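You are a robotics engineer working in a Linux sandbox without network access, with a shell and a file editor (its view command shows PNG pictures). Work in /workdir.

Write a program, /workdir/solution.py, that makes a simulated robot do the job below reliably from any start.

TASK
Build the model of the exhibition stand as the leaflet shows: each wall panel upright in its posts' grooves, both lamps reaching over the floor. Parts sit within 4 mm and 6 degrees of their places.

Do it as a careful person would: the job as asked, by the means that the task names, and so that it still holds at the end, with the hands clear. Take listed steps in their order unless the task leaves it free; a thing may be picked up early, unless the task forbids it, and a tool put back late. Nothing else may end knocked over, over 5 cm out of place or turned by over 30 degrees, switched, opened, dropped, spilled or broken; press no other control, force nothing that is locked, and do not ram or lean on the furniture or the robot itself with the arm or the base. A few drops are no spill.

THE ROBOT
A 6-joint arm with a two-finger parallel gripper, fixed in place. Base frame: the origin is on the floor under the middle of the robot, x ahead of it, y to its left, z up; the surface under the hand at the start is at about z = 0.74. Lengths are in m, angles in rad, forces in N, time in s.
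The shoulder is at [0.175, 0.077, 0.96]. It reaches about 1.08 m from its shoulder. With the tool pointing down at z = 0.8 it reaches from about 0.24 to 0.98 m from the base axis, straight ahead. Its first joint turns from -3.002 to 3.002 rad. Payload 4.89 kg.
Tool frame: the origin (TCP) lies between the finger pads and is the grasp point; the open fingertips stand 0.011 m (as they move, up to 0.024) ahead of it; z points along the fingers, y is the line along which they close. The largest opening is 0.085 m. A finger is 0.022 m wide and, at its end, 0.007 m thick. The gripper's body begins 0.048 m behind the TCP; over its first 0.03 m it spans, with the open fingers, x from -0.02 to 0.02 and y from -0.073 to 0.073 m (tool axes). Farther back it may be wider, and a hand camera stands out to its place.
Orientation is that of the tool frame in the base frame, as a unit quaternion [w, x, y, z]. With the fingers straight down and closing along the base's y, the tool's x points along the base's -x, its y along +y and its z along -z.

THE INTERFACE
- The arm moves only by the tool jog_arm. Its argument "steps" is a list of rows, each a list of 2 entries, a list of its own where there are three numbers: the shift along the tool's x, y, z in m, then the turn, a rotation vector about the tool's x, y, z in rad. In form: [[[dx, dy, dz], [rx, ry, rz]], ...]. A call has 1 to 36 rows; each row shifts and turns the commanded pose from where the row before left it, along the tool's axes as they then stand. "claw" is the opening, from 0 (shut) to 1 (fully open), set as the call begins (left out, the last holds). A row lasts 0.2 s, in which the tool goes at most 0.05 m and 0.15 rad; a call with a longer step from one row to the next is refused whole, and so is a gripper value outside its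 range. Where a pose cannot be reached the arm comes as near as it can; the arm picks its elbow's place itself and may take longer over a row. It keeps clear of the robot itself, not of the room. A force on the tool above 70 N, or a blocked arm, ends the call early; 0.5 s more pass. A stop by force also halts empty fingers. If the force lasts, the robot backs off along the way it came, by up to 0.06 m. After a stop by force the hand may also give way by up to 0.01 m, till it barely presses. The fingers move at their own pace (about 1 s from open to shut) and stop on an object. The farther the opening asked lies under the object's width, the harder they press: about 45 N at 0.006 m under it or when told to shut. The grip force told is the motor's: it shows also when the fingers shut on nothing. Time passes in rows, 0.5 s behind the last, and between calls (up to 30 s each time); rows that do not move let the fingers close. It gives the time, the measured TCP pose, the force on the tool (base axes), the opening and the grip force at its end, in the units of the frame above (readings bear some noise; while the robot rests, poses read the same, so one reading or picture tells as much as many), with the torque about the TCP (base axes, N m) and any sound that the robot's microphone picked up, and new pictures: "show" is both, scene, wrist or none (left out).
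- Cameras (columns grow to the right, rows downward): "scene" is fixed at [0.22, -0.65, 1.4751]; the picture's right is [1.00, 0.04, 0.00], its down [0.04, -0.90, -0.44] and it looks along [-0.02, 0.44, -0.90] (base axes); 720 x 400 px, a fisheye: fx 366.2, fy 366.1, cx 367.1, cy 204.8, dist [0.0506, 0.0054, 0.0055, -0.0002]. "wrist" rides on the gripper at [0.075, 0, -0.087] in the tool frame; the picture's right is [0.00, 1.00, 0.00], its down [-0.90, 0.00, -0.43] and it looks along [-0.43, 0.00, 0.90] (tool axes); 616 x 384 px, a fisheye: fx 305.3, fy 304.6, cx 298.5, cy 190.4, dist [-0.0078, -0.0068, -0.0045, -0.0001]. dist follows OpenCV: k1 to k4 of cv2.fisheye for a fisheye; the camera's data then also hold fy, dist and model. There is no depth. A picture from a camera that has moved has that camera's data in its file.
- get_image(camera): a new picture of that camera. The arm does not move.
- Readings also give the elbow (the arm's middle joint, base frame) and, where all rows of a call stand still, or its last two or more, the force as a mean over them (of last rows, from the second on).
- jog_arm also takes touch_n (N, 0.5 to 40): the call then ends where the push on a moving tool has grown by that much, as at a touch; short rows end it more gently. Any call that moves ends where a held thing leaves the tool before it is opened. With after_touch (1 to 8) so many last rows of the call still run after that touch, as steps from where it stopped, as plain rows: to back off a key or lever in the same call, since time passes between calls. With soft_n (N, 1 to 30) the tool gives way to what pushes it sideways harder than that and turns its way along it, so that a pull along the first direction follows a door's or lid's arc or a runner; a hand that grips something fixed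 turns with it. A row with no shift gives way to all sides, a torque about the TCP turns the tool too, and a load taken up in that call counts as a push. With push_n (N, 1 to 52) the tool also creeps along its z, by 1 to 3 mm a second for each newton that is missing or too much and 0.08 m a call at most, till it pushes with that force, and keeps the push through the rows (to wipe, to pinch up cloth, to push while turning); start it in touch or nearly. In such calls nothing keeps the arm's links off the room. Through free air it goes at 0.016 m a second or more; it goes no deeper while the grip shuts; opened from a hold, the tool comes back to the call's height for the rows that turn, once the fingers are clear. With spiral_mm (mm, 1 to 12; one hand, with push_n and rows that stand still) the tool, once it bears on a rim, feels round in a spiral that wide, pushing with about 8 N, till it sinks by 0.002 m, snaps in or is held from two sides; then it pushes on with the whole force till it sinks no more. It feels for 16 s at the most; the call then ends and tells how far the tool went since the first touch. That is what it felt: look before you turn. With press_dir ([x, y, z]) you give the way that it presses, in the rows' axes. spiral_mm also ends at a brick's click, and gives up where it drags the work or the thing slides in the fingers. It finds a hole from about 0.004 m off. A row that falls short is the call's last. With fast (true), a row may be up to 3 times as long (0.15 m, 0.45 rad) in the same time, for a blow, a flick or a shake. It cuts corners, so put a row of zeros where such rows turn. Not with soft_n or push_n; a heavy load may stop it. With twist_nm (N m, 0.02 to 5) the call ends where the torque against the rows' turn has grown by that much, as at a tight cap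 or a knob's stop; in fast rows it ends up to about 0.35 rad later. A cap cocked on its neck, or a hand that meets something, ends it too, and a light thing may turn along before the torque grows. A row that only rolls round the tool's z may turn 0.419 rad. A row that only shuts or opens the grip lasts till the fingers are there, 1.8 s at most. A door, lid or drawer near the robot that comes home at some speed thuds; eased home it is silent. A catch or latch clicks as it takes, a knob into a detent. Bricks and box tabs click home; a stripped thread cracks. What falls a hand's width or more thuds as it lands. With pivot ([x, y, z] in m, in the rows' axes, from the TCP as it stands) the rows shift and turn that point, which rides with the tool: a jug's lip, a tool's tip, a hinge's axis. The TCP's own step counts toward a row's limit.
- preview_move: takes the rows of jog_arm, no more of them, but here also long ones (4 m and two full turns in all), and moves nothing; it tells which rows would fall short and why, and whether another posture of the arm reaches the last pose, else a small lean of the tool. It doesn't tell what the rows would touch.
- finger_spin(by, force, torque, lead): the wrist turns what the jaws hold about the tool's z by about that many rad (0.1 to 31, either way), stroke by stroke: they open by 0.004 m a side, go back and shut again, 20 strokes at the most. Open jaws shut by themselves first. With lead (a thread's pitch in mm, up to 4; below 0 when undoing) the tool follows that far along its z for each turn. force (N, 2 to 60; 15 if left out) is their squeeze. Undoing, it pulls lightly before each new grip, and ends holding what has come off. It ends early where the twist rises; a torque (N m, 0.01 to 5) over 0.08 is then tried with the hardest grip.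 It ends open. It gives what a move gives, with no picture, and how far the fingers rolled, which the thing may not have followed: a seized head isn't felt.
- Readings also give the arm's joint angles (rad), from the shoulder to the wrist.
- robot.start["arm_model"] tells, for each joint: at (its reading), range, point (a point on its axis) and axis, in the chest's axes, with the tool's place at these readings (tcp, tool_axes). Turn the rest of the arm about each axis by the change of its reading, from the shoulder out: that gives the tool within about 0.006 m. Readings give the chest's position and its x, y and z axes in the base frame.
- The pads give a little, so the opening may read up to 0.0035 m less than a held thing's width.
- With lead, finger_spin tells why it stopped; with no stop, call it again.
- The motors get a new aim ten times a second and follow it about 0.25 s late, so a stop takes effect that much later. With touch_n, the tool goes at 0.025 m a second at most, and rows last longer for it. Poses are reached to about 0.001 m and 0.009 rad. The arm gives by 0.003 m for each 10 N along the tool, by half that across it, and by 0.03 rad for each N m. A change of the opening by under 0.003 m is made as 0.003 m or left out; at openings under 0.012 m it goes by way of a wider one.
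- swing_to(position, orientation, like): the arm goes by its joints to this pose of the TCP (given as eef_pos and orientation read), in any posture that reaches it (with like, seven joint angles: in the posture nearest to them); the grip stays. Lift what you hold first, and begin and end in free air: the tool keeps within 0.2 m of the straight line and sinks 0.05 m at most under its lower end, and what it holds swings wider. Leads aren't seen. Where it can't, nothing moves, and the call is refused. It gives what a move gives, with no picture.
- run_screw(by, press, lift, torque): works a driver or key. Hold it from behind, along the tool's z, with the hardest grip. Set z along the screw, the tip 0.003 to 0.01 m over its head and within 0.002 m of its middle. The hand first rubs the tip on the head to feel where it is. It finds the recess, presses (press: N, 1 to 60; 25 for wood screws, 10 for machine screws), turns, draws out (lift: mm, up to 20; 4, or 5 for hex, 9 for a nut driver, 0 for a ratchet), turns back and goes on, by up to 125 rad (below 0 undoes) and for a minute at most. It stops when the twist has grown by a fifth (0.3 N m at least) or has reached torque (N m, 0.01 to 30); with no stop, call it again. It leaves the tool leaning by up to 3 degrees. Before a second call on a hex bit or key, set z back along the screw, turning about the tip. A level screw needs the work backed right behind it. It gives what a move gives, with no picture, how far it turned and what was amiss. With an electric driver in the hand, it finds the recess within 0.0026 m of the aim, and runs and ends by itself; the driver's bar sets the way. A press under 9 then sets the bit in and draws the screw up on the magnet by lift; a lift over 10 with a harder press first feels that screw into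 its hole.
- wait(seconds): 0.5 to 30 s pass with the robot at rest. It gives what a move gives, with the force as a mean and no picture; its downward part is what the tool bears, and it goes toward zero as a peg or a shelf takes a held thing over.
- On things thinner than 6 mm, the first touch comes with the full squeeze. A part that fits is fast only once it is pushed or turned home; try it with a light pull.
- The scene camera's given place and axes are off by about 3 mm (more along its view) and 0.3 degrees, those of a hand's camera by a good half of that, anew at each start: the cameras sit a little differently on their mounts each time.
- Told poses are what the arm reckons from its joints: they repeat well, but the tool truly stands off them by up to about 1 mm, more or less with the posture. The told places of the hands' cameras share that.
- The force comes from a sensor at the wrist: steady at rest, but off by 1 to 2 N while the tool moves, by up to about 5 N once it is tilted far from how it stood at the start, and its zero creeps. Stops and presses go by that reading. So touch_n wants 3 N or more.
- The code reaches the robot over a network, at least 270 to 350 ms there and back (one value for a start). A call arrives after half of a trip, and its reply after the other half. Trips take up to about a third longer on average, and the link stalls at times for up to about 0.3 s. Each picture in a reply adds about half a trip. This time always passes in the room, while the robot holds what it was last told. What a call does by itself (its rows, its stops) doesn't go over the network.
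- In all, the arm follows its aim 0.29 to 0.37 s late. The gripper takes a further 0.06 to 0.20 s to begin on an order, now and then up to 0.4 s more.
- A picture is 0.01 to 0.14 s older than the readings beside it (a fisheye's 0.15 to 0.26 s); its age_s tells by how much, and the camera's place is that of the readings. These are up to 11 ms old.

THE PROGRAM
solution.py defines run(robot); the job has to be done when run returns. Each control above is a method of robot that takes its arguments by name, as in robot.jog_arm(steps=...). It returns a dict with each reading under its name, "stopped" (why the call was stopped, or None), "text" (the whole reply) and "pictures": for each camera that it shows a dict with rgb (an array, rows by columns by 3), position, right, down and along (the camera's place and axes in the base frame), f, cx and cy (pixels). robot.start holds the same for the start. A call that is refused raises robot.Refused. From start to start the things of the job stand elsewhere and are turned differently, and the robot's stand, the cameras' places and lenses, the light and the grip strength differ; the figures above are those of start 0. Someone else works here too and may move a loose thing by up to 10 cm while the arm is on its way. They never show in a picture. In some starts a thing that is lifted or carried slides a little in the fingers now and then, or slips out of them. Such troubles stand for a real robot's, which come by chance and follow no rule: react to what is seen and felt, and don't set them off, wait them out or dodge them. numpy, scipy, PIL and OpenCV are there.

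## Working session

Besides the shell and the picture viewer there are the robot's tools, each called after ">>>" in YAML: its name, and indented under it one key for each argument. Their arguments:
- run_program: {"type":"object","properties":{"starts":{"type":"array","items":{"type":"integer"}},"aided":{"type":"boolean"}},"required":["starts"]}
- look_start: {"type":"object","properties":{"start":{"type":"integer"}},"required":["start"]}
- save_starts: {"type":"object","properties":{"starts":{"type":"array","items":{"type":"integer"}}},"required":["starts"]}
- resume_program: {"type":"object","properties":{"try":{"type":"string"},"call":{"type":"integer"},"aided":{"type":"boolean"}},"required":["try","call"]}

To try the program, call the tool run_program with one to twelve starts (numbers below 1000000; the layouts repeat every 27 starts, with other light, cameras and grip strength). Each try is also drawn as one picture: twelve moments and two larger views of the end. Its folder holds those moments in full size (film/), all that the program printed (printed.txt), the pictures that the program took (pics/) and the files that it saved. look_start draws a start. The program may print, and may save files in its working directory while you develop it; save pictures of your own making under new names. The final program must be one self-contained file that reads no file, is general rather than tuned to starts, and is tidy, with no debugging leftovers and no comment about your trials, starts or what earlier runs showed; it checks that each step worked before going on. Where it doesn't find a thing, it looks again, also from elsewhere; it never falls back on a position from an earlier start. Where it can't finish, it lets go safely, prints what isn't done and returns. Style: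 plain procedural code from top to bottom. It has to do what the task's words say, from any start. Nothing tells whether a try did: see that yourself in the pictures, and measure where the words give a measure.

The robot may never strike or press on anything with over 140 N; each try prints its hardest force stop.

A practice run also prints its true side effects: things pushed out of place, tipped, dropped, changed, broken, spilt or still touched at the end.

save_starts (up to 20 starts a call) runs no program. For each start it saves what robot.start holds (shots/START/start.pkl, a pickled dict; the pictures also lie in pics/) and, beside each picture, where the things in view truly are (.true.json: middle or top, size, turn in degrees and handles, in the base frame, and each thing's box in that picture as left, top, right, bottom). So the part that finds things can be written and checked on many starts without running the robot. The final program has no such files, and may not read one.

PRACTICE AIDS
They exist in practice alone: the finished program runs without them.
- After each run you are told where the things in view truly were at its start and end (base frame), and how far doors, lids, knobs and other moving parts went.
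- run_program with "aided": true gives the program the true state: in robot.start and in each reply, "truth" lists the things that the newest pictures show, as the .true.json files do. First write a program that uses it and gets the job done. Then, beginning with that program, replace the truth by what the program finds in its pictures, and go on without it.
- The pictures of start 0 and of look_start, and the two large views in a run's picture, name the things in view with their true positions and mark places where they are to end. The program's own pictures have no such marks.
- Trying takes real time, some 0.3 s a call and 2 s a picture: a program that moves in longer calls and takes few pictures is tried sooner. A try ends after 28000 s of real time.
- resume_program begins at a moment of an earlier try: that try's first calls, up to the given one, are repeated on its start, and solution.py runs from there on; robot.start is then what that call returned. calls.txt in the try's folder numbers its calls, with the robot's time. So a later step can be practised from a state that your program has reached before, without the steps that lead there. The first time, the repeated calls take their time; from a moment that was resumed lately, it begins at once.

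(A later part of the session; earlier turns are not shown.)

```bash
cd /workdir/dev; cat src/80_grasps.py src/75_survey.py
```

```text
# ---------------------------------------------------------------- choosing a grasp

BACK_OFF = 0.05
HOVER = 0.009
CAMERA_PLACE = (0.075, 0, -0.087)
TILTS = (0, 5, 10, 15, 20, 25, 30, 37, 45, 52, 60, -5, -10, -15, -22, -30, -45)


@functools.lru_cache(maxsize=None)
def grasps_of(kind):
    """Ways to hold a part, as tool poses in the part's frame, the handiest first.
    Jaws that come askew turn a small part square as they shut."""
    how, found = PARTS[kind], []
    headings = max(how.turns, 4)
    for k, tilt, (rank, (x, z, bite)) in itertools.product(range(headings), TILTS, enumerate(how.grips)):
        if how.widths[k % 2] is None or (k % 2 and x):
            continue
        width = how.widths[k % 2] * MM
        tool = upright_tool((x * MM, 0, z * MM), 2 * np.pi * k / headings, tilt * DEG)
        tool = tool @ pose(Z * (bite * MM - fingertip_ahead(width)))
        frames, halves = map(np.array, zip(*(hand_boxes if kind == "lamp" else body_boxes)(width + 8 * MM)))
        if gaps(tool @ frames, halves, outline_boxes(kind, np.eye(4))).min() < (1.5 if kind == "lamp" else 4) * MM:
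            continue
        aside, _, ahead = carry(inverse(tool), -Z * 0.02) - CAMERA_PLACE
        blind = (abs(carry(tool, CAMERA_PLACE)[0]) < how.end) + 2 * (aside > 0.15 * ahead)
        penalty = (tilt / 25 if tilt >= 0 else 0.5 - tilt / 15) + 0.25 * rank + 2.5 * blind
        penalty += (width > 0.06) + 3 * (bite < 6)
        found += [SimpleNamespace(tool=tool, taking=turn(Z * skew * DEG) @ tool, width=width, penalty=penalty + extra,
                                  opening=min(width * (1 + abs(skew) / 80) + 2 * gap * MM, FULL_OPENING))
                  for gap, skew, extra in ((9, 0, 0), (4, 0, 0.8), (4, 20, 4), (4, -20, 4))
                  if skew == 0 or (kind in ("tower", "plinth", "lamp") and bite > 6)]
    return sorted(found, key=lambda grasp: grasp.penalty)


def strain(job, poses, boxes, obstacles):
    """Nothing where the poses leave room and reach to spare, and infinite where they leave none."""
    joints, reach = joints_for(job.arm, poses)
    gap = clearance(job.arm, joints, boxes, obstacles).min() if reach.min() > 0 else -1
    if gap < 1.5 * MM or np.ptp(joints[:, 5]) > 1:
        return np.inf
    return 3 * max(1 - gap / (7 * MM), 0) + 2 * max(1 - reach.min() / 0.04, 0)


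def backed_off(tool, distance=BACK_OFF):
    return tool @ pose(-Z * distance)


def depth_in_rack(job, T):
    """How deep a part with this pose stands in a rack."""
    for rack in job.things:
        form = SHAPES[rack.kind]
        if rack.kind.endswith("rack") and inside(form["solids"], (inverse(rack.pose) @ T)[None, :3, 3]):
            return job.level + form["high"][2] - T[2, 3]
    return 0


def way_out(job, part):
    """The shift that takes a part out of its seat or rack, or off the bench."""
    depth = depth_in_rack(job, part.pose) if part.seat is None else PARTS[part.kind].depth
    return part.pose[:3, 2] * (depth + 0.01) if part.pose[2, 2] > 0.98 else Z * 0.02


def hand_strain(job, grasp, tool, shift, obstacles):
    """The strain of coming to this tool pose with the hand open, and of leaving by the shift with it shut."""
    coming = [backed_off(tool, d) for d in np.linspace(0, BACK_OFF, 4)]
    leaving = [moved(tool, shift * share) for share in np.linspace(0, 1, 4)]
    first = strain(job, leaving, hand_boxes(grasp.width), obstacles)
    return first if first == np.inf else max(first, strain(job, coming, hand_boxes(grasp.opening), obstacles))


def ranked_plans(job, parts, goal, depth):
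    """Plans to bring one of the parts to the goal, which lies so deep, from the easiest on."""
    kind, waiting = parts[0].kind, []
    count = PARTS[kind].turns
    spins = [turn(Z * 2 * np.pi * k / count) for k in range(count)]
    around = {part: (obstacles_but(job, part), way_out(job, part)) for part in parts}
    at_goal, strains = obstacles_but(job, *parts), {}
    for grasp in grasps_of(kind):
        while waiting and waiting[0].cost <= grasp.penalty + 0.3:
            yield waiting.pop(0)
        for part, (obstacles, shift) in around.items():
            taking = hand_strain(job, grasp, part.pose @ grasp.taking, shift, obstacles)
            taking += 2 * sum(np.less(apart(part.pose @ grasp.taking, T), (0.04, 0.3)).all() for T in job.bad_grasps)
            for spin in spins if taking < np.inf else []:
                tool = goal @ spin @ grasp.tool
                key = (tool.round(5) + 0.0).tobytes(), grasp.opening
                if key not in strains:
                    strains[key] = hand_strain(job, grasp, tool, Z * (depth + HOVER), at_goal)
                rolls = joints_for(job.arm, [part.pose @ grasp.taking, tool])[0][:, 5]
                cost = grasp.penalty + taking + strains[key] + 0.1 * np.abs(rolls).sum()
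                if cost < np.inf:
                    waiting.append(SimpleNamespace(part=part, grasp=grasp, spin=spin, cost=cost))
        waiting.sort(key=lambda plan: plan.cost)
    yield from waiting


def choose_plan(job, parts, goal, depth):
    """The easiest plan for which there is a clear way, or None."""
    for plan in itertools.islice(ranked_plans(job, parts, goal, depth), 25):
        part, grasp = plan.part, plan.grasp
        take = part.pose @ grasp.taking
        over = moved(goal @ plan.spin @ grasp.tool, Z * (depth + HOVER))
        boxes = laden_boxes(grasp.width, part.kind, inverse(grasp.tool))
        if (route(job, job.aim, backed_off(take), hand_boxes(grasp.opening), obstacles_but(job))
                and route(job, moved(take, way_out(job, part)), over, boxes, obstacles_but(job, part))
                and robot_allows(job, arc(job.arm, job.aim, backed_off(take), 0.15) + [take])):
            return plan
    return None


# ---------------------------------------------------------------- looking round

PANELS = [kind for kind in PARTS if kind.endswith("panel")]
SURE, FAINT = 0.55, 0.33
LOOSE = ["beam", "counter", "tower", "table", "plinth", "lamp", "lamp"]


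def look_from(job, goals, count=99):
    """Pictures from the first of these poses to which there is a way."""
    views = []
    for goal in goals:
        if len(views) < count:
            try:
                views.append(snap(job, way_to(job, goal, FULL_OPENING), **({} if job.held else {"claw": 1})))
            except Trouble:
                continue
    return views


def look_at(job, point, distance, count):
    """Pictures of a point from several sides."""
    goals = []
    for side, tilt in ((0, 0.1), (1.2, 0.1), (-1.2, 0.1), (0, 0.55), (0.6, 0.55), (-0.6, 0.55), (0, -0.3), (0, 0.9)):
        T = upright_tool((0, 0, 0), bearing_of(job, point)[1] + side, tilt)
        T = moved(T, point - carry(T @ job.mount, Z * distance))
        if room(job, [T], hand_boxes(FULL_OPENING), obstacles_but(job))[0] > 20 * MM:
            goals.append(T)
    return look_from(job, goals, count)


def look_over_bench(job, turned=0.0):
    """Two rows of pictures across the bench, on both sides of the floor."""
    radius, bearing = bearing_of(job, job.floor.pose[:3, 3])
    far = np.clip(radius + 0.07, 0.62, 0.79)
    stations = [(radius - 0.17, bearing + side / radius, 1.15) for side in (-0.33, 0, 0.33)]
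    stations += [(far, bearing + side / far, 1.09) for side in (0.44, 0.22, 0, -0.22, -0.44)]
    return look_from(job, [upright_tool(polar(job, r, b, z), b + turned) for r, b, z in stations])


def best_in(job, views, kind, centre, radius, without=(), rest=np.eye(4)):
    """The rating and the pose of the best match for a kind of thing on the bench round a centre."""
    if not views:
        return 0, None
    quarters = {"lamp": (0, 1, 2, 3), "floor": (0, 2), "leaflet": (0, 2), "panel rack": (0, 1), "counter": (0, 1)}
    return search(views, SHAPES[kind], rest, np.r_[centre[:2], job.level], radius, scenery(job, *without),
                  quarters.get(kind, (0,)) if rest[2, 2] > 0.9 else (0, 1, 2, 3))


def best_anyhow(job, views, kind, centre, radius, without):
    """Like best_in, but a part may also lie on its side, on the floor, or aslant."""
    best = best_in(job, views, kind, centre, radius, without)
    if best[0] < GOOD and kind in PARTS:
        rests = rests_of(kind)
        for rest in rests[1:] + [moved(rest, Z * FLOOR_TOP * MM) for rest in rests] + leans_of(kind):
            best = best_of([best, best_in(job, views, kind, centre, radius, without, rest)])
    return best


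def find_floor(job):
    """Looks ahead and to both sides till the floor shows."""
    bearing = bearing_of(job, job.tool[:3, 3])[1]
    glide(job, line(job.aim, moved(job.aim, Z * max(1.15 - job.aim[2, 3], 0))), claw=1)
    for side, radius in itertools.product((0, 0.7, -0.7, 1.4, -1.4, 2.1, -2.1), (0.5, 0.62)):
        for view in look_from(job, [upright_tool(polar(job, radius, bearing + side, 1.2), bearing + side, 0.1)]):
            view["gain"] = bench_gain(view["rgb"])
            rating, T = best_in(job, [view], "floor", carry(view["eye"], Z * 0.55), 0.6)
            if rating > 0.55:
                job.floor = Thing("floor", T)
                job.things.append(job.floor)
                return
    raise Trouble("the floor is not to be seen")


def calibration_views(job):
    """Close pictures of the floor with the hand turned and tilted in several ways."""
    middle = job.floor.pose[:3, 3] * (1, 1, 0) + Z * (job.level + 0.23)
    goals = []
    for side, tilt, back in ((0, 0, 0.05), (0, 0.45, 0.12), (1.57, 0, 0.04), (1.57, -0.5, -0.12),
                             (-1.57, 0, 0.04), (-1.57, -0.5, -0.12), (2.7, 0, 0.04)):
        heading = bearing_of(job, middle)[1] + side
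        goals.append(upright_tool(middle - back * turn(Z * heading)[:3, 0], heading, tilt))
    return look_from(job, goals)


def confirm(job, thing, views, *without):
    """Fits a thing where it is believed to be; gives the share of its edges that agree, and its pose.
    A panel leans to either side in its rack, so it is fitted from several leans."""
    form, others, T = SHAPES[thing.kind], scenery(job, thing, *without), thing.pose
    if thing.kind in PANELS and thing.seat is None:
        slot = flat_pose(*carry(T, Z * 0.012), yaw_of(T))
        found = [fit(views, form, slot @ turn(X * lean * DEG) @ pose(-Z * 0.012), (2, 1, 1, 1, 0.3, 1), others, slot,
                     (6, 3, 1.5)) for lean in range(-4, 5)]
        T, agreement, _ = max(found, key=lambda f: f[1] * np.sqrt(colour_match(views, form, f[0], others) + 0.02))
    else:
        T, agreement, _ = fit(views, form, T, (3, 3, 1, 0.7, 0.7, 6), others, None, (10, 6, 3, 1.5))
    return agreement, T


def note_posts(job, views):
    """Notes the posts' rack with the posts in its holes; gives how well they show."""
    rating, rack = best_in(job, views, "filled post rack", job.floor.pose[:3, 3], 0.65)
    if not rating:
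        return 0
    posts = [Thing("post", rack @ seat(x, y, 4)) for x, y in POST_RACK_HOLES]
    job.things += [Thing("post rack", rack), *posts]
    return np.mean([confirm(job, post, views)[0] for post in posts])


def note_panels(job, views):
    """Notes the panels' rack with the panels in the slots where their colours show; gives how well they show."""
    rating, rack = best_in(job, views, "panel rack", job.floor.pose[:3, 3], 0.65)
    if not rating:
        return 0
    panels = [Thing("white panel", rack @ seat(0, y, 4)) for y in PANEL_RACK_SLOTS]
    job.things += [Thing("panel rack", rack), *panels]
    match = {(panel, kind): colour_match(views, SHAPES[kind], panel.pose, scenery(job, panel))
             for panel in panels for kind in PANELS}
    order = max(itertools.permutations(PANELS), key=lambda kinds: sum(match[pair] for pair in zip(panels, kinds)))
    for panel, kind in zip(panels, order):
        panel.kind = kind
    agreements = []
    for panel in panels:
        agreement, panel.pose = confirm(job, panel, views)
        agreements.append(agreement)
    return np.mean(agreements)


def note(job, views, kind, least):
    """Adds a thing of this kind to what is known, if the views show one well enough."""
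    known = list(job.things)
    if kind.endswith("rack"):
        shown = (note_posts if kind == "post rack" else note_panels)(job, views) > least + 0.2
    else:
        rating, T = best_in(job, views, kind, job.floor.pose[:3, 3], 0.65)
        job.things.append(Thing(kind, T))
        shown = rating > least + 0.12 * (kind == "leaflet")
    if not shown:
        job.things = known
    return shown


def map_bench(job, views):
    """Notes where the bench is: where the views show a colour as warm as round the floor, or a thing stands."""
    grid = square_grid(job.floor.pose[:3, 3], 4 * MM, 160)
    total, count = 0, 1e-6
    for view in views:
        pixels, distance = project(view, grid), np.linalg.norm(grid - view["eye"][:3, 3], axis=-1)
        shown = sample(depth_map(view, scenery(job)), pixels / 2, cv2.INTER_NEAREST) > distance
        total, count = total + shown[..., None] * sample(view["rgb"], pixels) * job.gain, count + shown
    light, red, blue = np.moveaxis(tones(total / count[..., None]), -1, 0)
    near = (np.linalg.norm(grid - job.floor.pose[:3, 3], axis=-1) < 0.22) & (count > 0.5)
    bench = (red - blue > np.median((red - blue)[near]) - 0.07) & (light > np.median(light[near]) - 0.3)
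    for thing in job.things:
        footprint = (carry(thing.pose, SHAPES[thing.kind]["corners"]) - grid[0, 0])[:, :2] / (4 * MM)
        bench = cv2.fillConvexPoly(np.uint8(bench), cv2.convexHull(np.int32(footprint.round())), 1)
    bench = cv2.erode(np.uint8(binary_fill_holes(cv2.medianBlur(bench, 7))), np.ones((7, 7)), borderValue=0)
    job.bench = SimpleNamespace(mask=bench, corner=grid[0, 0], spots=grid[::3, ::3][bench[::3, ::3] > 0])


def on_bench(job, kind, poses):
    """For each pose, whether such a thing would stand wholly on the bench."""
    corners = np.array([carry(T, SHAPES[kind]["corners"]) for T in poses])
    return sample(job.bench.mask, (corners - job.bench.corner)[..., :2] / (4 * MM), cv2.INTER_NEAREST).all(1)


def missing(job):
    kinds = ["leaflet", "post rack", "panel rack"] + LOOSE
    for thing in job.things:
        if thing.kind in kinds:
            kinds.remove(thing.kind)
    return kinds


def note_missing(job, views):
    """Searches the views for all that has not been found yet, then further views taken with the hand turned."""
    for turned, least in ((0, 0.33), (1.2, 0.29), (-1.2, 0.24)):
        more = look_over_bench(job, turned) if turned and missing(job) else []
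        for kind in missing(job):
            note(job, views + more, kind, least)


def survey(job):
    """Finds the floor, sets the camera's mount right on it, and notes all else on the bench."""
    find_floor(job)
    views = look_over_bench(job)
    if not views:
        raise Trouble("the arm does not get over the bench")
    job.gain = np.median([bench_gain(view["rgb"]) for view in views], axis=0)
    for view in views:
        view["gain"] = job.gain
    rating, T = best_in(job, views, "floor", job.floor.pose[:3, 3], 0.15, [job.floor])
    if rating > 0.4:
        set_floor(job, T)
    floor, correction = calibrate(views + calibration_views(job), job.floor.pose)
    job.mount, job.level = job.mount @ correction, floor[2, 3]
    set_floor(job, floor)
    note_missing(job, views)
    map_bench(job, views)


def find_again(job, thing):
    """Looks for a thing from several sides: at its place, near that place, then all over the bench."""
    thing.doubtful = True
    gone = [thing] + [part for part in job.things if thing is job.floor and part.seat is not None]
    middle = carry(thing.pose, middle_of(SHAPES[thing.kind]))
    views = look_at(job, middle, 0.35, 3)
    agreement, T = confirm(job, thing, views, *gone) if views else (0, None)
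    if agreement < SURE:
        rating, found = best_anyhow(job, views, thing.kind, middle, 0.2, gone)
        if max(rating, agreement) < FAINT:
            views = look_over_bench(job, job.chance.uniform(-1, 1))
            rating, found = best_anyhow(job, views, thing.kind, job.floor.pose[:3, 3], 0.65, gone)
        if max(rating, agreement) < FAINT:
            raise Trouble(f"the {thing.kind} is not to be seen")
        if rating > max(0.85 * agreement, FAINT):
            T, thing.seat = found, None
    thing.pose, thing.doubtful = T, False
    set_floor(job, job.floor.pose)
```

```bash
cd /workdir/dev; cat src/20_parts.py src/40_fit.py src/65_world.py src/70_routes.py
```

```text
# ---------------------------------------------------------------- the kit
# Shapes are in mm, with the origin in the middle of the underside.

POST_HOLES = [(-138, 92), (-46, 92), (46, 92), (138, 92), (-138, -92), (138, -92)]
POST_RACK_HOLES = [(x, y) for y in (-50, 0, 50) for x in (-25, 25)]
PANEL_RACK_SLOTS = [-90, -30, 30, 90]
FLOOR_TOP = 28


def floor_solids():
    skin = (FLOOR_TOP - 0.04, FLOOR_TOP)
    mark = (FLOOR_TOP, FLOOR_TOP + 0.04)
    pockets = [block(22.6, 22.6, mark, "board", (-90, 35)), block(28.6, 28.6, mark, "board", (85, 35)),
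               disc(28.4, mark, "board", (-45, -35)), block(60.6, 25.6, mark, "board", (70, -45))]
    holes = [block(16, 16, mark, "hole", at) for at in POST_HOLES]
    return [block(320, 230, (0, skin[0])), block(320, 230, skin, "slate")] + pockets + holes


def post_solids():
    levels = ((0, 7.4, 2.5), (4, 7.7, 2.2), (150, 7.7, 2.2), (154, 7.4, 2.5))
    bars = [solid([(sx * x, sy * y, z) for z, outer, inner in levels
                   for x in (inner, outer) for y in (inner, outer)], "metal")
            for sx in (-1, 1) for sy in (-1, 1)]
    return bars + [block(7.2, 7.2, (0, 154), "metal")]


def post_rack_solids(filled):
    posts = [block(15.4, 15.4, (30, 158), "metal", at) for at in POST_RACK_HOLES if filled]
    return [block(90, 140, (0, 30), "board")] + posts


def panel_shape(width, colour):
    return shape([block(width, 3, (0, 120), colour)], least=6)


def panel_rack_solids():
    slots = [block(84, 4, (22, 22.04), None, (0, y)) for y in PANEL_RACK_SLOTS]
    return [block(200, 220, (0, 22), "board")] + slots


def racked_panel_hints():
    return [([block(83, 9, (22, 100), colour, (0, y)) for y in PANEL_RACK_SLOTS], False)
            for colour in ("jade", "orange", "purple")]


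def table_solids():
    return [disc(28.2, (0, 7.3), "white"), disc(7.7, (7.3, 50), "white"), disc(34, (50, 58), "cork")]


def lamp_solids():
    return [block(22.3, 22.3, (0, 22), "black"),
            box((-1.5, 1.5), (-32, -11.15), (18.5, 21), "metal"),
            solid(ring(11.8, 8.5, (0, -35), 12) + ring(6.8, 20.5, (0, -35), 12), "black")]


def beam_solids():
    caps = [block(22.3, 22.3, (0, 22), "teal", (x, 0)) for x in (-138, 138)]
    return caps + [block(253.7, 9.8, (0, 22), "teal")]


def leaflet_solids():
    sheet = [(x, y + back, z) for x in (-210.5, 210.5) for y, z in ((0, 4), (150, 265)) for back in (0, 1)]
    return [solid(sheet, "paper"), box((-210, 210), (1, 191), (0, 3.5))]


SHAPES = {
    "floor": shape(floor_solids(), 4 * MM),
    "leaflet": shape(leaflet_solids(), 6 * MM),
    "post rack": shape(post_rack_solids(False), 4 * MM),
    "filled post rack": shape(post_rack_solids(True), 4 * MM),
    "panel rack": shape(panel_rack_solids(), 4 * MM, hints=racked_panel_hints()),
    "table": shape(table_solids(), hints=[(table_solids()[:1], True)]),
    "tower": shape([block(27.6, 27.6, (0, 70.5), "yellow"), block(27.6, 27.6, (70.5, 76), "black")]),
    "plinth": shape([block(21.7, 21.7, (0, 48), "white"), disc(20, (48, 51), "black")]),
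    "counter": shape([block(59.6, 24.4, (0, 50), "green"), block(64.4, 28.2, (50, 53), "white")]),
    "post": shape(post_solids()),
    "teal panel": panel_shape(83, "jade"),
    "white panel": panel_shape(83, "white"),
    "orange panel": panel_shape(83, "orange"),
    "purple panel": panel_shape(175, "purple"),
    "lamp": shape(lamp_solids(), 1.5 * MM),
    "beam": shape(beam_solids()),
}


def handling(widths, grips, depth, turns, end=0):
    return SimpleNamespace(widths=widths, grips=grips, depth=depth * MM, turns=turns, end=end * MM)


# A part's widths across its y and its x, where the jaws can take it so; its grips, each as the x and z
# of the point to hold and how far the fingertips pass it; how deep it goes in; in how many turns it fits;
# and for a long part, how far along its x the camera has to stand to see its end.
PANEL_GRIPS = [(0, 104, 22), (0, 86, 22), (-15, 90, 22), (15, 90, 22)]
PARTS = {
    "table": handling((34, 34), [(0, 54, 18), (0, 54, 9)], 6, 12),
    "tower": handling((27.6, 27.6), [(0, 64, 20), (0, 68, 8), (0, 55, 5)], 6, 4),
    "plinth": handling((21.7, 21.7), [(0, 38, 18), (0, 42, 8), (0, 33, 2)], 6, 4),
    "counter": handling((28.2, 64.4), [(0, 51, 16), (0, 51, 9), (0, 47, 4)], 6, 2),
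    "post": handling((15.4, 15.4), [(0, 142, 21), (0, 130, 21), (0, 116, 21), (0, 103, 14), (0, 90, 9), (0, 90, 0)], 22, 4),
    "teal panel": handling((3, None), PANEL_GRIPS, 132, 2, 50),
    "white panel": handling((3, None), PANEL_GRIPS, 132, 2, 50),
    "orange panel": handling((3, None), PANEL_GRIPS, 132, 2, 50),
    "purple panel": handling((3, None), [(x, z, 22) for z in (104, 88) for x in (-35, 35, 0, -62, 62)], 132, 2, 96),
    "lamp": handling((22.3, 22.3), [(0, 14, 9), (0, 17, 7), (0, 11, 2), (-12.5, 12, 4), (12.5, 12, 4)], 11, 1),
    "beam": handling((9.8, None), [(x, z, 9) for z in (13, 17) for x in (-60, 60, 0)], 11, 2, 127),
}


def middle_of(form):
    return (form["low"] + form["high"]) / 2


def rests_of(kind):
    """The ways in which a part can rest on a level: upright, on one of its sides, or upside down if that shows."""
    corners, rests = SHAPES[kind]["corners"], [np.eye(4)]
    planes = ConvexHull(corners).equations
    middle = np.r_[0, 0, corners[:, 2].max() / 2]
    for way in (Y, X, -X)[:{1: 3, 2: 2}.get(PARTS[kind].turns, 1)] + (Z,) * int(np.ptp(corners) < 0.12):
        down = planes[np.argmin(planes[:, :3] @ way / (planes @ np.r_[middle, 1])), :3]
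        T = turn(unit(np.cross(Z, down) + 1e-6 * X) * np.arccos(-down[2])) @ pose(-middle)
        rests.append(moved(T, -Z * carry(T, corners)[:, 2].min()))
    return rests


def leans_of(kind):
    """The ways in which a part can lie with one end on an edge as high as the floor."""
    leans = []
    for rest in rests_of(kind):
        spans = np.ptp(carry(rest, SHAPES[kind]["corners"]), axis=0)
        if spans[:2].max() > max(0.07, spans[2]):
            slope = (Y, X)[spans[:2].argmax()] * np.arcsin(FLOOR_TOP * MM / spans[:2].max())
            leans += [moved(turn(way * slope) @ rest, Z * FLOOR_TOP * MM / 2) for way in (1, -1)]
    return leans


def seat(x, y, z, yaw=0):
    return flat_pose(x * MM, y * MM, z * MM, yaw * DEG)


# The leaflet's steps, with the parts' seats in the floor's frame.
STEPS = [
    [("table", seat(-45, -35, 22)), ("tower", seat(85, 35, 22)),
     ("plinth", seat(-90, 35, 22)), ("counter", seat(70, -45, 22))],
    [("post", seat(x, y, 6)) for x, y in POST_HOLES],
    [("teal panel", seat(-92, 92, 28)), ("white panel", seat(0, 92, 28)), ("orange panel", seat(92, 92, 28))],
    [("purple panel", seat(-138, 0, 28, 90))],
    [("lamp", seat(-46, 92, 149)), ("lamp", seat(46, 92, 149))],
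    [("beam", seat(0, -92, 149))],
]


# ---------------------------------------------------------------- fitting shapes to edges

def slopes(view):
    """The picture's colour gradients along its columns and rows."""
    if "slopes" not in view:
        smooth = cv2.GaussianBlur(view["rgb"].astype(np.float32), (0, 0), 0.7)
        view["slopes"] = [cv2.Sobel(smooth, -1, dx, 1 - dx, scale=1 / 8) for dx in (1, 0)]
    return view["slopes"]


def in_picture(view, pixels, border=6):
    size = np.array(view["rgb"].shape[1::-1])
    off_axis = np.linalg.norm((pixels - view["centre"]) / view["focal"], axis=-1)
    return ((pixels > border) & (pixels < size - 1 - border)).all(-1) & (off_axis < 0.98)


def first_hits(view, directions, others):
    """Distances along rays from the camera to the fingers or to other things, given as (solids, pose)."""
    nearest = np.full(len(directions), np.inf)
    for solids, T in [(finger_solids(view["opening"]), view["tool"]), *others]:
        eye = carry(inverse(T), view["eye"][:3, 3])
        nearest = np.minimum(nearest, distances_to(solids, eye, directions @ T[:3, :3]))
    return nearest


def visible_edges(view, form, T, others):
    """The rows of the shape's edges that this view should show."""
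    edges = form["edges"]
    sight = carry(inverse(T), view["eye"][:3, 3]) - edges[:, 0]
    facing = np.einsum("nk,njk->nj", unit(sight), edges[:, 2:]) > 0
    rounded = (edges[:, 2] * edges[:, 3]).sum(1) > 0.8
    across = np.abs((unit(sight) * edges[:, 1]).sum(1)) < 0.985
    edges = edges[np.where(rounded, facing[:, 0] ^ facing[:, 1], facing.any(1)) & across]
    edges = edges[in_picture(view, project(view, carry(T, edges[:, 0])))]
    sight = carry(T, edges[:, 0]) - view["eye"][:3, 3]
    hits = first_hits(view, unit(sight), [(form["solids"], T), *others])
    return edges[hits > np.linalg.norm(sight, axis=1)]


def edge_offsets(view, edges, T, reach):
    """For edge points: their places, how many pixels a shift moves them across the edge,
    how many pixels off the picture's edge lies, and how strong that is."""
    points, tangents = carry(T, edges[:, 0]), edges[:, 1] @ T[:3, :3].T
    outward = unit(np.cross(points - view["eye"][:3, 3], tangents))
    pixels, ahead, aside = project(view, np.array([points, points + 1e-5 * tangents, points + 1e-5 * outward]))
    normals = unit(ahead - pixels)[:, ::-1] * (1, -1)
    leverage = outward * (((aside - pixels) * normals).sum(1) / 1e-5)[:, None]
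    steps = np.arange(-reach - 0.5, reach + 0.6, 0.5)
    probes = pixels[:, None] + steps[:, None] * normals[:, None]
    slope = sum(sample(image, probes, cv2.INTER_CUBIC) * normals[:, None, k, None]
                for k, image in enumerate(slopes(view)))
    strength = np.linalg.norm(slope, axis=2)
    before, here, after = strength[:, :-2], strength[:, 1:-1], strength[:, 2:]
    merit = np.where((here >= before) & (here > after), np.sqrt(here), 0) * np.exp(-(steps[1:-1] / reach) ** 2)
    best = np.arange(len(edges)), merit.argmax(1)
    bend = np.minimum(before[best] - 2 * here[best] + after[best], -1e-6)
    offsets = steps[1:-1][best[1]] + np.clip(0.25 * (before[best] - after[best]) / bend, -0.25, 0.25)
    return points, leverage, offsets, np.where(merit[best] > 0, here[best], 0)


def twist_rows(points, leverage, frame):
    """How the offsets change with a small shift and turn in this frame."""
    return np.c_[leverage @ frame[:3, :3], np.cross(points - frame[:3, 3], leverage) @ frame[:3, :3]]


def twisted(frame, twist):
    return frame @ pose(twist[:3]) @ turn(twist[3:]) @ inverse(frame)


def robust_step(rows, offsets, strength, spread, so_far, reach):
    """A least squares step that heeds the prior spread and disregards stray edges."""
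    trust = np.clip((strength - 2) / 6, 0, 1) / 0.6 ** 2
    step = np.zeros(len(spread))
    for scale in np.geomspace(reach / 2, max(reach / 6, 0.35), 6):
        weights = trust / (1 + ((offsets - rows @ step) / scale) ** 2) ** 1.5
        normal = rows.T @ (rows * weights[:, None]) + np.diag(spread ** -2.0)
        step = np.linalg.solve(normal, rows.T @ (weights * offsets) - so_far / spread ** 2)
    return step, np.linalg.inv(normal)


def fit(views, form, T, spread, others=(), frame=None, reaches=(4, 2.5, 1.5)):
    """Moves a shape onto its edges in the views.  The spread tells how far it may shift (mm) and turn
    (degrees) in the frame.  Gives the pose, the share of its edges that agree, and their number."""
    frame = pose(T[:3, 3]) if frame is None else frame
    spread = np.multiply(spread, [MM] * 3 + [DEG] * 3) + 1e-6
    twist, first = np.zeros(6), T
    for reach in reaches:
        found = [edge_offsets(view, visible_edges(view, form, T, others), T, reach) for view in views]
        points, leverage, offsets, strength = map(np.concatenate, zip(*found))
        rows = twist_rows(points, leverage, moved(frame, frame[:3, :3] @ twist[:3]))
        step, _ = robust_step(rows, offsets, strength, spread, twist, reach)
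        twist += step
        T = twisted(frame, twist) @ first
    agree = (np.abs(offsets - rows @ step) < 0.7) & (strength > 4)
    return T, agree.sum() / (len(agree) + 5), agree.sum()


# ---------------------------------------------------------------- what stands where

@dataclass(eq=False)
class Thing:
    kind: str
    pose: np.ndarray
    seat: np.ndarray = None
    doubtful: bool = False


def outline_boxes(kind, T):
    """Boxes round a thing of this kind and pose."""
    form = SHAPES[kind]
    if kind == "leaflet":
        _, depth, height = np.ptp(form["solids"][0]["corners"], axis=0)
        slanted = T @ turn(X * np.arctan2(height, depth))
        return [bounds((-0.215, 0, -0.05), (0.215, np.hypot(depth, height) + 0.01, 0.006), slanted)]
    if kind in ("lamp", "beam"):
        return [bounds(body["corners"].min(0), body["corners"].max(0), T) for body in form["solids"]]
    return [bounds(form["low"], form["high"], T)]


def scenery(job, *without):
    """The things that can hide something from the camera."""
    return [(SHAPES[thing.kind]["solids"], job.tool @ job.hold if thing is job.held else thing.pose)
            for thing in job.things if thing not in without]


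def obstacles_but(job, *without):
    bench = bounds((-3, -3, job.level - 0.5), (3, 3, job.level))
    return [bench] + [b for thing in job.things if thing not in without for b in outline_boxes(thing.kind, thing.pose)]


def laden_boxes(opening, kind=None, hold=None):
    return hand_boxes(opening) + (outline_boxes(kind, hold) if kind else [])


def settle_parts(job):
    """What is built on the floor goes with it."""
    for thing in job.things:
        if thing.seat is not None:
            thing.pose = job.floor.pose @ thing.seat


def set_floor(job, T):
    job.floor.pose = flat_pose(T[0, 3], T[1, 3], job.level, yaw_of(T))
    settle_parts(job)


def spare(job, kind):
    return [thing for thing in job.things if thing.kind == kind and thing.seat is None]


def open_tasks(job):
    """The empty seats in the leaflet's order.  Within one of its steps the far ones come first."""
    def nearness(task):
        return -bearing_of(job, (job.floor.pose @ task[1])[:3, 3])[0] if job.floor else 0

    taken = [thing.seat[:3, 3] for thing in job.things if thing.seat is not None]
    return [(kind, place) for step in STEPS for kind, place in sorted(step, key=nearness)
            if not any(np.allclose(place[:3, 3], spot) for spot in taken)]


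# ---------------------------------------------------------------- ways through the room

def room(job, poses, boxes, obstacles):
    """The clearance at each of the tool's poses; below 0 also where it is out of reach."""
    joints, reach = joints_for(job.arm, poses)
    return np.where(reach > 0, clearance(job.arm, joints, boxes, obstacles), -1.0)


def joint_span(first, second):
    """About how far the hand goes between two sets of joint angles."""
    return np.linalg.norm((second - first) * (0.8, 0.8, 0.5, 0.35, 0.35, 0.15), axis=-1)


def lifts(job, T, boxes, obstacles):
    """Poses straight above T to which the way is free."""
    column = [moved(T, Z * height) for height in np.arange(0, 0.255, 0.01)]
    free = room(job, column, boxes, obstacles)
    top = max(np.logical_and.accumulate(free >= min(free[0] - MM, 4 * MM)).sum() - 1, 0)
    return [column[k] for k in (0, 4, 8, 13, 19) if k < top] + [column[top]]


def clear_test(job, ends, boxes, obstacles, margin):
    """A test for joint moves: they keep the margin, or gain it on leaving an end that has less."""
    at_ends = clearance(job.arm, ends, boxes, obstacles)

    def is_clear(first, second):
        joints = np.linspace(first, second, int(joint_span(first, second) / 0.01) + 2)
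        wanted = np.min([free - MM + 0.08 * joint_span(end, joints) for end, free in zip(ends, at_ends)], axis=0)
        return (clearance(job.arm, joints, boxes, obstacles) >= np.clip(wanted, 2.5 * MM, margin)).all()

    return is_clear


def detour(job, ends, is_clear):
    """Grows trees of clear joint moves from both ends till they meet; gives the corners between, or None."""
    chance = np.random.default_rng(0)
    trees = [[[ends[0]]], [[ends[1]]]]
    for k in range(300):
        grown, other = trees[k % 2], trees[1 - k % 2]
        wish = ends[0] + np.clip(chance.uniform(-0.5, 1.5), 0, 1) * (ends[1] - ends[0])
        wish = wish + chance.normal((0, -0.25, 0.15, 0, 0, 0), (0.15, 0.2, 0.3, 0.35, 0.2, 0.4))
        path = min(grown, key=lambda path: joint_span(path[-1], wish))
        new = path[-1] + (wish - path[-1]) * min(chance.uniform(0.04, 0.3) / joint_span(path[-1], wish), 1)
        joints, reach = joints_for(job.arm, arm_frames(job.arm, new)[3])
        if reach[0] > 0 and np.allclose(joints[0], new, atol=0.01) and is_clear(path[-1], new):
            grown.append(path + [new])
            meeting = min(other, key=lambda path: joint_span(path[-1], new))
            if is_clear(new, meeting[-1]):
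                corners = (path + [new] + meeting[::-1])[::1 - 2 * (k % 2)]
                for j in range(len(corners) - 2, 0, -1):
                    if is_clear(corners[j - 1], corners[j + 1]):
                        del corners[j]
                return list(arm_frames(job.arm, corners)[3][1:-1])
    return None


def route(job, A, B, boxes, obstacles):
    """The corners of a clear way: straight up from A, by the joints, and straight down to B.  Or None."""
    def cost(pair):
        lowest = [min((T @ frame)[2, 3] - np.abs((T @ frame)[2, :3]) @ half for frame, half in boxes) for T in pair]
        too_low = np.maximum(job.level + 0.205 - np.array(lowest), 0).sum()
        return pair[0][2, 3] + pair[1][2, 3] + too_low * min(30 * apart(A, B)[0], 4)

    if joints_for(job.arm, B)[1][0] <= 0:
        return None
    ups, downs = lifts(job, A, boxes, obstacles), lifts(job, B, boxes, obstacles)
    for up, down in sorted(itertools.product(ups, downs), key=cost):
        ends = joints_for(job.arm, [up, down])[0]
        if clear_test(job, ends, boxes, obstacles, 20 * MM)(*ends):
            return [A, up, down, B]
    ends = joints_for(job.arm, [ups[-1], downs[-1]])[0]
    for margin in (20 * MM, 8 * MM):
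        corners = detour(job, ends, clear_test(job, ends, boxes, obstacles, margin))
        if corners is not None:
            return [A, ups[-1], *corners, downs[-1], B]
    return None


def way_to(job, goal, opening=None):
    """The rows of a clear way from here to the goal, with a rest at each corner."""
    if job.held:
        boxes = laden_boxes(job.width, job.held.kind, job.hold)
    else:
        boxes = hand_boxes(job.width) + hand_boxes(opening or job.width)[3:]
    corners = route(job, job.aim, goal, boxes, obstacles_but(job, job.held))
    if corners is None:
        raise Trouble("there is no clear way")
    rows = []
    for k, (A, B) in enumerate(zip(corners, corners[1:])):
        if max(apart(A, B)) > 1e-6:
            upright = k in (0, len(corners) - 2)
            rows += (line(A, B, 0.03) if upright else arc(job.arm, A, B, 0.04 if len(corners) == 4 else 0.025))
            rows += [B] * 2
    return rows[:-2]


def robot_allows(job, poses):
    """Whether the robot's own body leaves room for the arm on the way through these poses."""
    stations = [job.aim] + poses
    steps = [inverse(A) @ B for A, B in zip(stations, stations[1:])]
    rows = [[step[:3, 3].tolist(), turn_vector(step).tolist()] for step in steps]
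    try:
        return "robot's body" not in job.robot.preview_move(steps=rows)["text"]
    except job.robot.Refused:
        return True
```

```bash
cd /workdir/dev; sed -n 95,135p ../runs/025_start283/jogs.txt | cut -c1-230; echo; grep -n "" ../runs/025_start283/log.txt | sed -n 1,60p | cut -c1-220
```

```text
99 9 {'show': 'wrist'} [0.541, 0.5675, 0.8548] [0.0, 0.5, -0.3] [-0.08, -0.01, -0.01] 0.04 
101 26 {'show': 'wrist', 'claw': 0.3929411764705882} [0.6284, 0.4435, 0.866] [1.2, 0.6, 0.3] [-0.22, 0.21, 0.12] 0.0341 
102 1 {} [0.6279, 0.4458, 0.8637] [0.9, 0.9, -0.3] [-0.19, 0.14, 0.04] 0.0341 
103 12 {'touch_n': 5} [0.6567, 0.4729, 0.8408] [0.9, 0.5, -0.5] [-0.15, 0.11, 0.07] 0.0341 
104 1 {'claw': 0} [0.6567, 0.4729, 0.8409] [0.5, 0.8, -0.3] [-0.13, 0.13, 0.06] 0.0161 
105 5 {} [0.6566, 0.4723, 0.8772] [0.9, 0.9, -1.4] [-0.15, 0.08, 0.02] 0.0161 
106 28 {} [0.5088, 0.8365, 0.9256] [0.3, 1.8, -0.6] [-0.27, 0.16, -0.13] 0.0161 
107 11 {'touch_n': 5} [0.5091, 0.8369, 0.8847] [0.5, 1.6, -0.8] [-0.24, 0.14, -0.1] 0.0161 
108 4 {'show': 'wrist'} [0.5091, 0.8369, 0.8849] [0.2, 1.5, -0.8] [-0.23, 0.11, -0.11] 0.0161 
109 3 {} [0.5188, 0.8217, 0.8744] [0.0, 1.5, -0.9] [-0.23, 0.1, -0.13] 0.0161 
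110 1 {} [0.5189, 0.8218, 0.8686] [0.6, 1.2, -0.9] [-0.19, 0.15, -0.05] 0.0161 
111 7 {'touch_n': 4} [0.5183, 0.8221, 0.8642] [0.0, 1.6, 0.5] [-0.17, 0.17, -0.06] 0.0161 stopped in row 7: the force on the tool changed by as much a
112 2 {} [0.5187, 0.8218, 0.8751] [0.4, 0.8, -1.0] [-0.18, 0.11, -0.04] 0.0161 
113 6 {'touch_n': 5} [0.5283, 0.8063, 0.8864] [0.3, 1.3, -0.8] [-0.21, 0.14, -0.1] 0.0161 
114 4 {'show': 'wrist'} [0.5281, 0.8063, 0.8864] [0.4, 1.2, -1.3] [-0.17, 0.09, -0.08] 0.0161 
115 3 {} [0.5186, 0.8224, 0.874] [0.8, 1.2, -0.3] [-0.23, 0.22, -0.04] 0.0161 
116 1 {} [0.5184, 0.8225, 0.8676] [-0.1, 1.5, -0.6] [-0.24, 0.13, -0.12] 0.0161 
117 8 {'touch_n': 4} [0.5181, 0.8222, 0.864] [0.4, 1.9, -1.3] [-0.18, 0.16, -0.08] 0.0161 stopped in row 8: the force on the tool changed by as much a
118 2 {} [0.5193, 0.8224, 0.8734] [0.3, 1.6, -1.4] [-0.2, 0.06, -0.13] 0.0161 
119 5 {'touch_n': 5} [0.5104, 0.8354, 0.8849] [0.8, 1.2, -0.7] [-0.22, 0.18, -0.05] 0.0161 
120 4 {'show': 'wrist'} [0.5105, 0.8355, 0.8845] [0.5, 1.7, -0.7] [-0.25, 0.16, -0.11] 0.0161 
121 3 {} [0.5189, 0.8226, 0.874] [0.5, 1.3, -0.2] [-0.26, 0.21, -0.06] 0.0161 
122 1 {} [0.519, 0.8225, 0.8677] [0.6, 1.2, -0.7] [-0.21, 0.17, -0.05] 0.0161 
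123 1 {} [0.5191, 0.8225, 0.8684] [0.4, 1.8, -0.8] [-0.26, 0.14, -0.13] 0.0161 
124 8 {'touch_n': 4} [0.5186, 0.8227, 0.8605] [0.4, 1.5, -0.5] [-0.28, 0.19, -0.09] 0.0161 
125 5 {'touch_n': 7} [0.5181, 0.8219, 0.8561] [-0.3, 1.5, -0.8] [-0.07, -0.03, -0.17] 0.0161 stopped in row 5: the force on the tool changed by as much a
126 17 {'touch_n': 8} [0.5182, 0.822, 0.8562] [0.1, 1.7, -0.4] [-0.07, 0.02, -0.08] 0.0161 stopped in row 8: the force on the tool changed by as much a
127 20 {'touch_n': 18} [0.5179, 0.8217, 0.8551] [-2.2, 0.8, 1.8] [-0.02, -0.05, -0.07] 0.0161 stopped in row 15: the force on the tool changed by as much 
128 1 {} [0.5179, 0.8219, 0.8552] [-2.7, -1.0, -3.0] [-0.15, 0.07, -0.1] 0.0161 
129 3 {'touch_n': 10} [0.5196, 0.8218, 0.864] [0.4, -2.4, -10.2] [-0.28, 0.1, -0.12] 0.0161 
130 2 {} [0.5196, 0.8214, 0.8724] [0.1, -2.4, -11.7] [0.08, 0.31, -0.2] 0.0161 
131 6 {'touch_n': 5} [0.5215, 0.8197, 0.8765] [0.5, 2.5, -9.1] [-0.07, 0.32, -0.13] 0.0161 stopped in row 4: the force on the tool changed by as much a
132 5 {'show': 'wrist'} [0.5213, 0.8189, 0.8883] [-0.7, -2.1, -12.6] [0.26, 0.35, -0.41] 0.0164 
133 23 {'show': 'wrist'} [0.5002, 0.6388, 1.014] [-0.2, 0.5, 0.4] [-0.1, 0.02, 0.0] 0.0 stopped in row 14: the held thing left the tool; the command
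134 22 {'show': 'wrist'} [0.5805, 0.5845, 0.9809] [0.7, -0.1, 0.0] [0.0, 0.08, 0.04] 0.0 
135 31 {'show': 'wrist'} [0.429, 0.6846, 0.9794] [0.0, 0.8, 0.2] [-0.1, 0.01, -0.01] 0.0 
136 25 {'show': 'wrist'} [0.4226, 0.5117, 0.9146] [0.4, 0.6, 0.2] [-0.15, 0.07, 0.05] 0.0 
137 23 {'show': 'wrist'} [0.5265, 0.4801, 0.9156] [0.7, 0.2, 0.1] [-0.1, 0.07, 0.13] 0.0 
138 28 {'show': 'wrist'} [0.3546, 0.5961, 0.9138] [-0.1, 1.3, 0.2] [-0.22, 0.08, -0.07] 0.0 
139 26 {'show': 'wrist'} [0.3992, 0.4764, 0.8418] [0.9, 0.6, -0.3] [-0.15, 0.13, 0.11] 0.0 
140 23 {'show': 'wrist'} [0.6052, 0.3361, 1.1562] [0.0, 0.4, 0.1] [-0.04, 0.01, -0.02] 0.0 

1:[2]   best floor 0.72 [527.1 661.1 740.5] yaw 121.9 tilt [ 0. -0.]
2:[10]   best floor 0.74 [526.8 663.  739.8] yaw 121.9 tilt [-0.1 -0. ]
3:[18]   calibrate 15 [523.9 663.  739.8] yaw 122.1 tilt [ 0. -0.] [ 1.94 -1.   -0.11] [ 0.06  0.06 -0.2 ]
4:[18]   best leaflet 0.6 [645.9 816.6 741.4] yaw -49.4 tilt [-0.  0.]
5:[18]   best filled post rack 0.45 [721.2 501.8 739.1] yaw -44.9 tilt [-0.   0.1]
6:[18]   confirm post 8 0.6 [1.75 0.01 0.32] [ 0.04 -0.69 -0.47]
7:[18]   confirm post 8 0.6 [ 0.52 -1.22  0.22] [-0.5  -0.24  0.72]
8:[18]   confirm post 8 0.54 [ 0.14 -0.57  0.32] [-0.19  0.01 -0.36]
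9:[18]   confirm post 8 0.59 [ 0.72 -1.3   0.27] [-0.42 -0.25 -0.78]
10:[18]   confirm post 8 0.55 [0.24 0.76 0.21] [ 0.21 -0.09 -0.  ]
11:[18]   confirm post 8 0.58 [-0.34 -0.84  0.08] [-0.36  0.19 -2.26]
12:[18]   best panel rack 0.36 [268.8 862.4 739.8] yaw 135.0 tilt [0. 0.]
13:[18]   confirm purple panel 8 0.64 [ 0.41 -0.85 -1.84] [-2.43 -0.01 -0.37]
14:[18]   confirm teal panel 8 0.64 [ 0.07 -0.24 -0.82] [ 1.54 -0.15 -0.24]
15:[18]   confirm orange panel 8 0.64 [-0.14 -0.34 -0.55] [ 1.6   0.11 -0.29]
16:[18]   confirm white panel 8 0.63 [0.41 0.15 0.09] [ 2.05 -0.25 -0.31]
17:[18]   best beam 0.59 [345.9 538.4 739.4] yaw -55.5 tilt [0. 0.]
18:[18]   best counter 0.62 [779.7 207.5 739.8] yaw -130.3 tilt [-0.  0.]
19:[18]   best tower 0.58 [578.9 392.5 739.9] yaw -8.6 tilt [-0.   0.1]
20:[18]   best table 0.54 [732.6 302.8 740.3] yaw 2.8 tilt [-0.   0.1]
21:[18]   best plinth 0.36 [570.7 321.4 741.4] yaw -51.4 tilt [-0.  0.]
22:[18]   best lamp 0.57 [643.3 360.1 739.1] yaw 134.0 tilt [0. 0.]
23:[18]   best lamp 0.49 [885.6 319.2 739.1] yaw 10.9 tilt [-0.2  0.1]
24:[18] ===== ['counter'] held None doubt [] 193 s
25:[19]   plan counter 0.4 [ 0.65 -0.   58.44] [-179.83    0.      7.85] 0.046
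26:[20]   confirm counter 1 0.83 [-0.06 -0.34 -0.58] [-0.1   0.13 -0.25]
27:[24]   took 27.6 [ 0.53 -0.    0.61] [-0.   -0.11  0.  ]
28:[27]   hold 0.82 [0.07 0.26 3.56] [-0.   -0.17  0.09]
29:[27]   floor True 0.96 [-0.06 -0.49  0.17] [-0.01  0.03 -0.  ]
30:[29]   steer 1 [-0.02 -0.32 -0.78] [ 0.08  0.32 -0.1 ]
31:[30]   POKE counter True [-0.26  0.31 -0.68] [ 0.14  0.22 -0.1 ] [-0.1, 0.2, 3.7]
32:[32]   floor True 0.97 [-0.13  0.11 -0.12] [ 0.01 -0.07  0.02]
33:[32]   confirm counter 1 0.79 [-0.06 -0.34 -0.25] [-0.13  0.72 -0.  ]
34:[32] ===== ['table'] held None doubt [] 262 s
35:[33]   plan table 0.0 [-0.    0.   58.95] [  0. 180.   0.] 0.052
36:[34]   confirm table 1 0.81 [-0.82 -0.23  0.26] [ 0.14 -0.06 -1.53]
37:[38]   took 33.5 [-0.28  0.    0.03] [ 0.   -0.05  0.  ]
38:[41]   hold 0.74 [-0.67  0.37  1.31] [ 0.06 -0.39 -0.  ]
39:[41]   floor True 0.93 [ 0.66  0.1  -0.12] [ 0.03 -0.08 -0.1 ]
40:[44]   steer 2 [-0.31 -0.11 -0.59] [-0.47  0.25  0.08]
41:[45]   POKE table False [ 0.05 -0.01  4.31] [-0.28  0.07  0.08] [0.6, 0.6, 0.5]
42:[48]   hold 0.72 [-0.17  0.02  0.19] [ 0.   -0.11 -0.  ]
43:[48]   floor True 0.95 [-0.36  0.27 -0.09] [ 0.03  0.08 -0.03]
44:[50]   steer 1 [-0.18  0.36 -0.39] [ 0.1  -0.36  0.11]
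45:[51]   POKE table False [-0.13  0.19  4.81] [ 0.18 -0.5   0.11] [0.6, 0.3, 0.5]
46:[54]   hold 0.73 [-0.1  -0.01  0.01] [-0.01  0.46 -0.01]
47:[54]   floor True 0.92 [ 0.13 -0.25  0.13] [-0.01 -0.01  0.06]
48:[57]   steer 2 [0.23 0.17 0.16] [-0.15 -0.41  0.06]
49:[58]   POKE table False [-0.27  0.43  4.96] [-0.15 -0.41  0.06] [0.4, 0.2, 0.8]
50:[61]   hold 0.72 [ 0.03 -0.04 -0.05] [-0.05  0.14 -0.  ]
51:[61]   floor True 0.94 [-0.08  0.11  0.03] [ 0.07 -0.07 -0.04]
52:[66]   steer 4 [0.52 0.12 0.87] [0.41 0.59 0.2 ]
53:[67]   POKE table True [ 0.17  0.06 -1.13] [0.3  0.62 0.2 ] [-0.1, -0.5, 4.6]
54:[69]   floor True 0.98 [-0.01 -0.15 -0.06] [-0.09  0.04  0.14]
55:[69]   confirm table 1 0.85 [-0.02 -0.02 -0.68] [-0.16  0.04 -2.51]
56:[69] ===== ['tower'] held None doubt [] 346 s
57:[70]   plan tower 0.1 [-0.    0.   67.51] [  0. 180.   0.] 0.046
58:[71]   confirm tower 1 0.93 [ 0.1  -0.18 -0.67] [-0.12  0.27  1.21]
59:[75]   took 27.9 [-0.57  0.    0.72] [0.   0.13 0.  ]
60:[78]   hold 0.71 [-0.97  0.38  0.69] [-0.04  0.13 -0.04]
```

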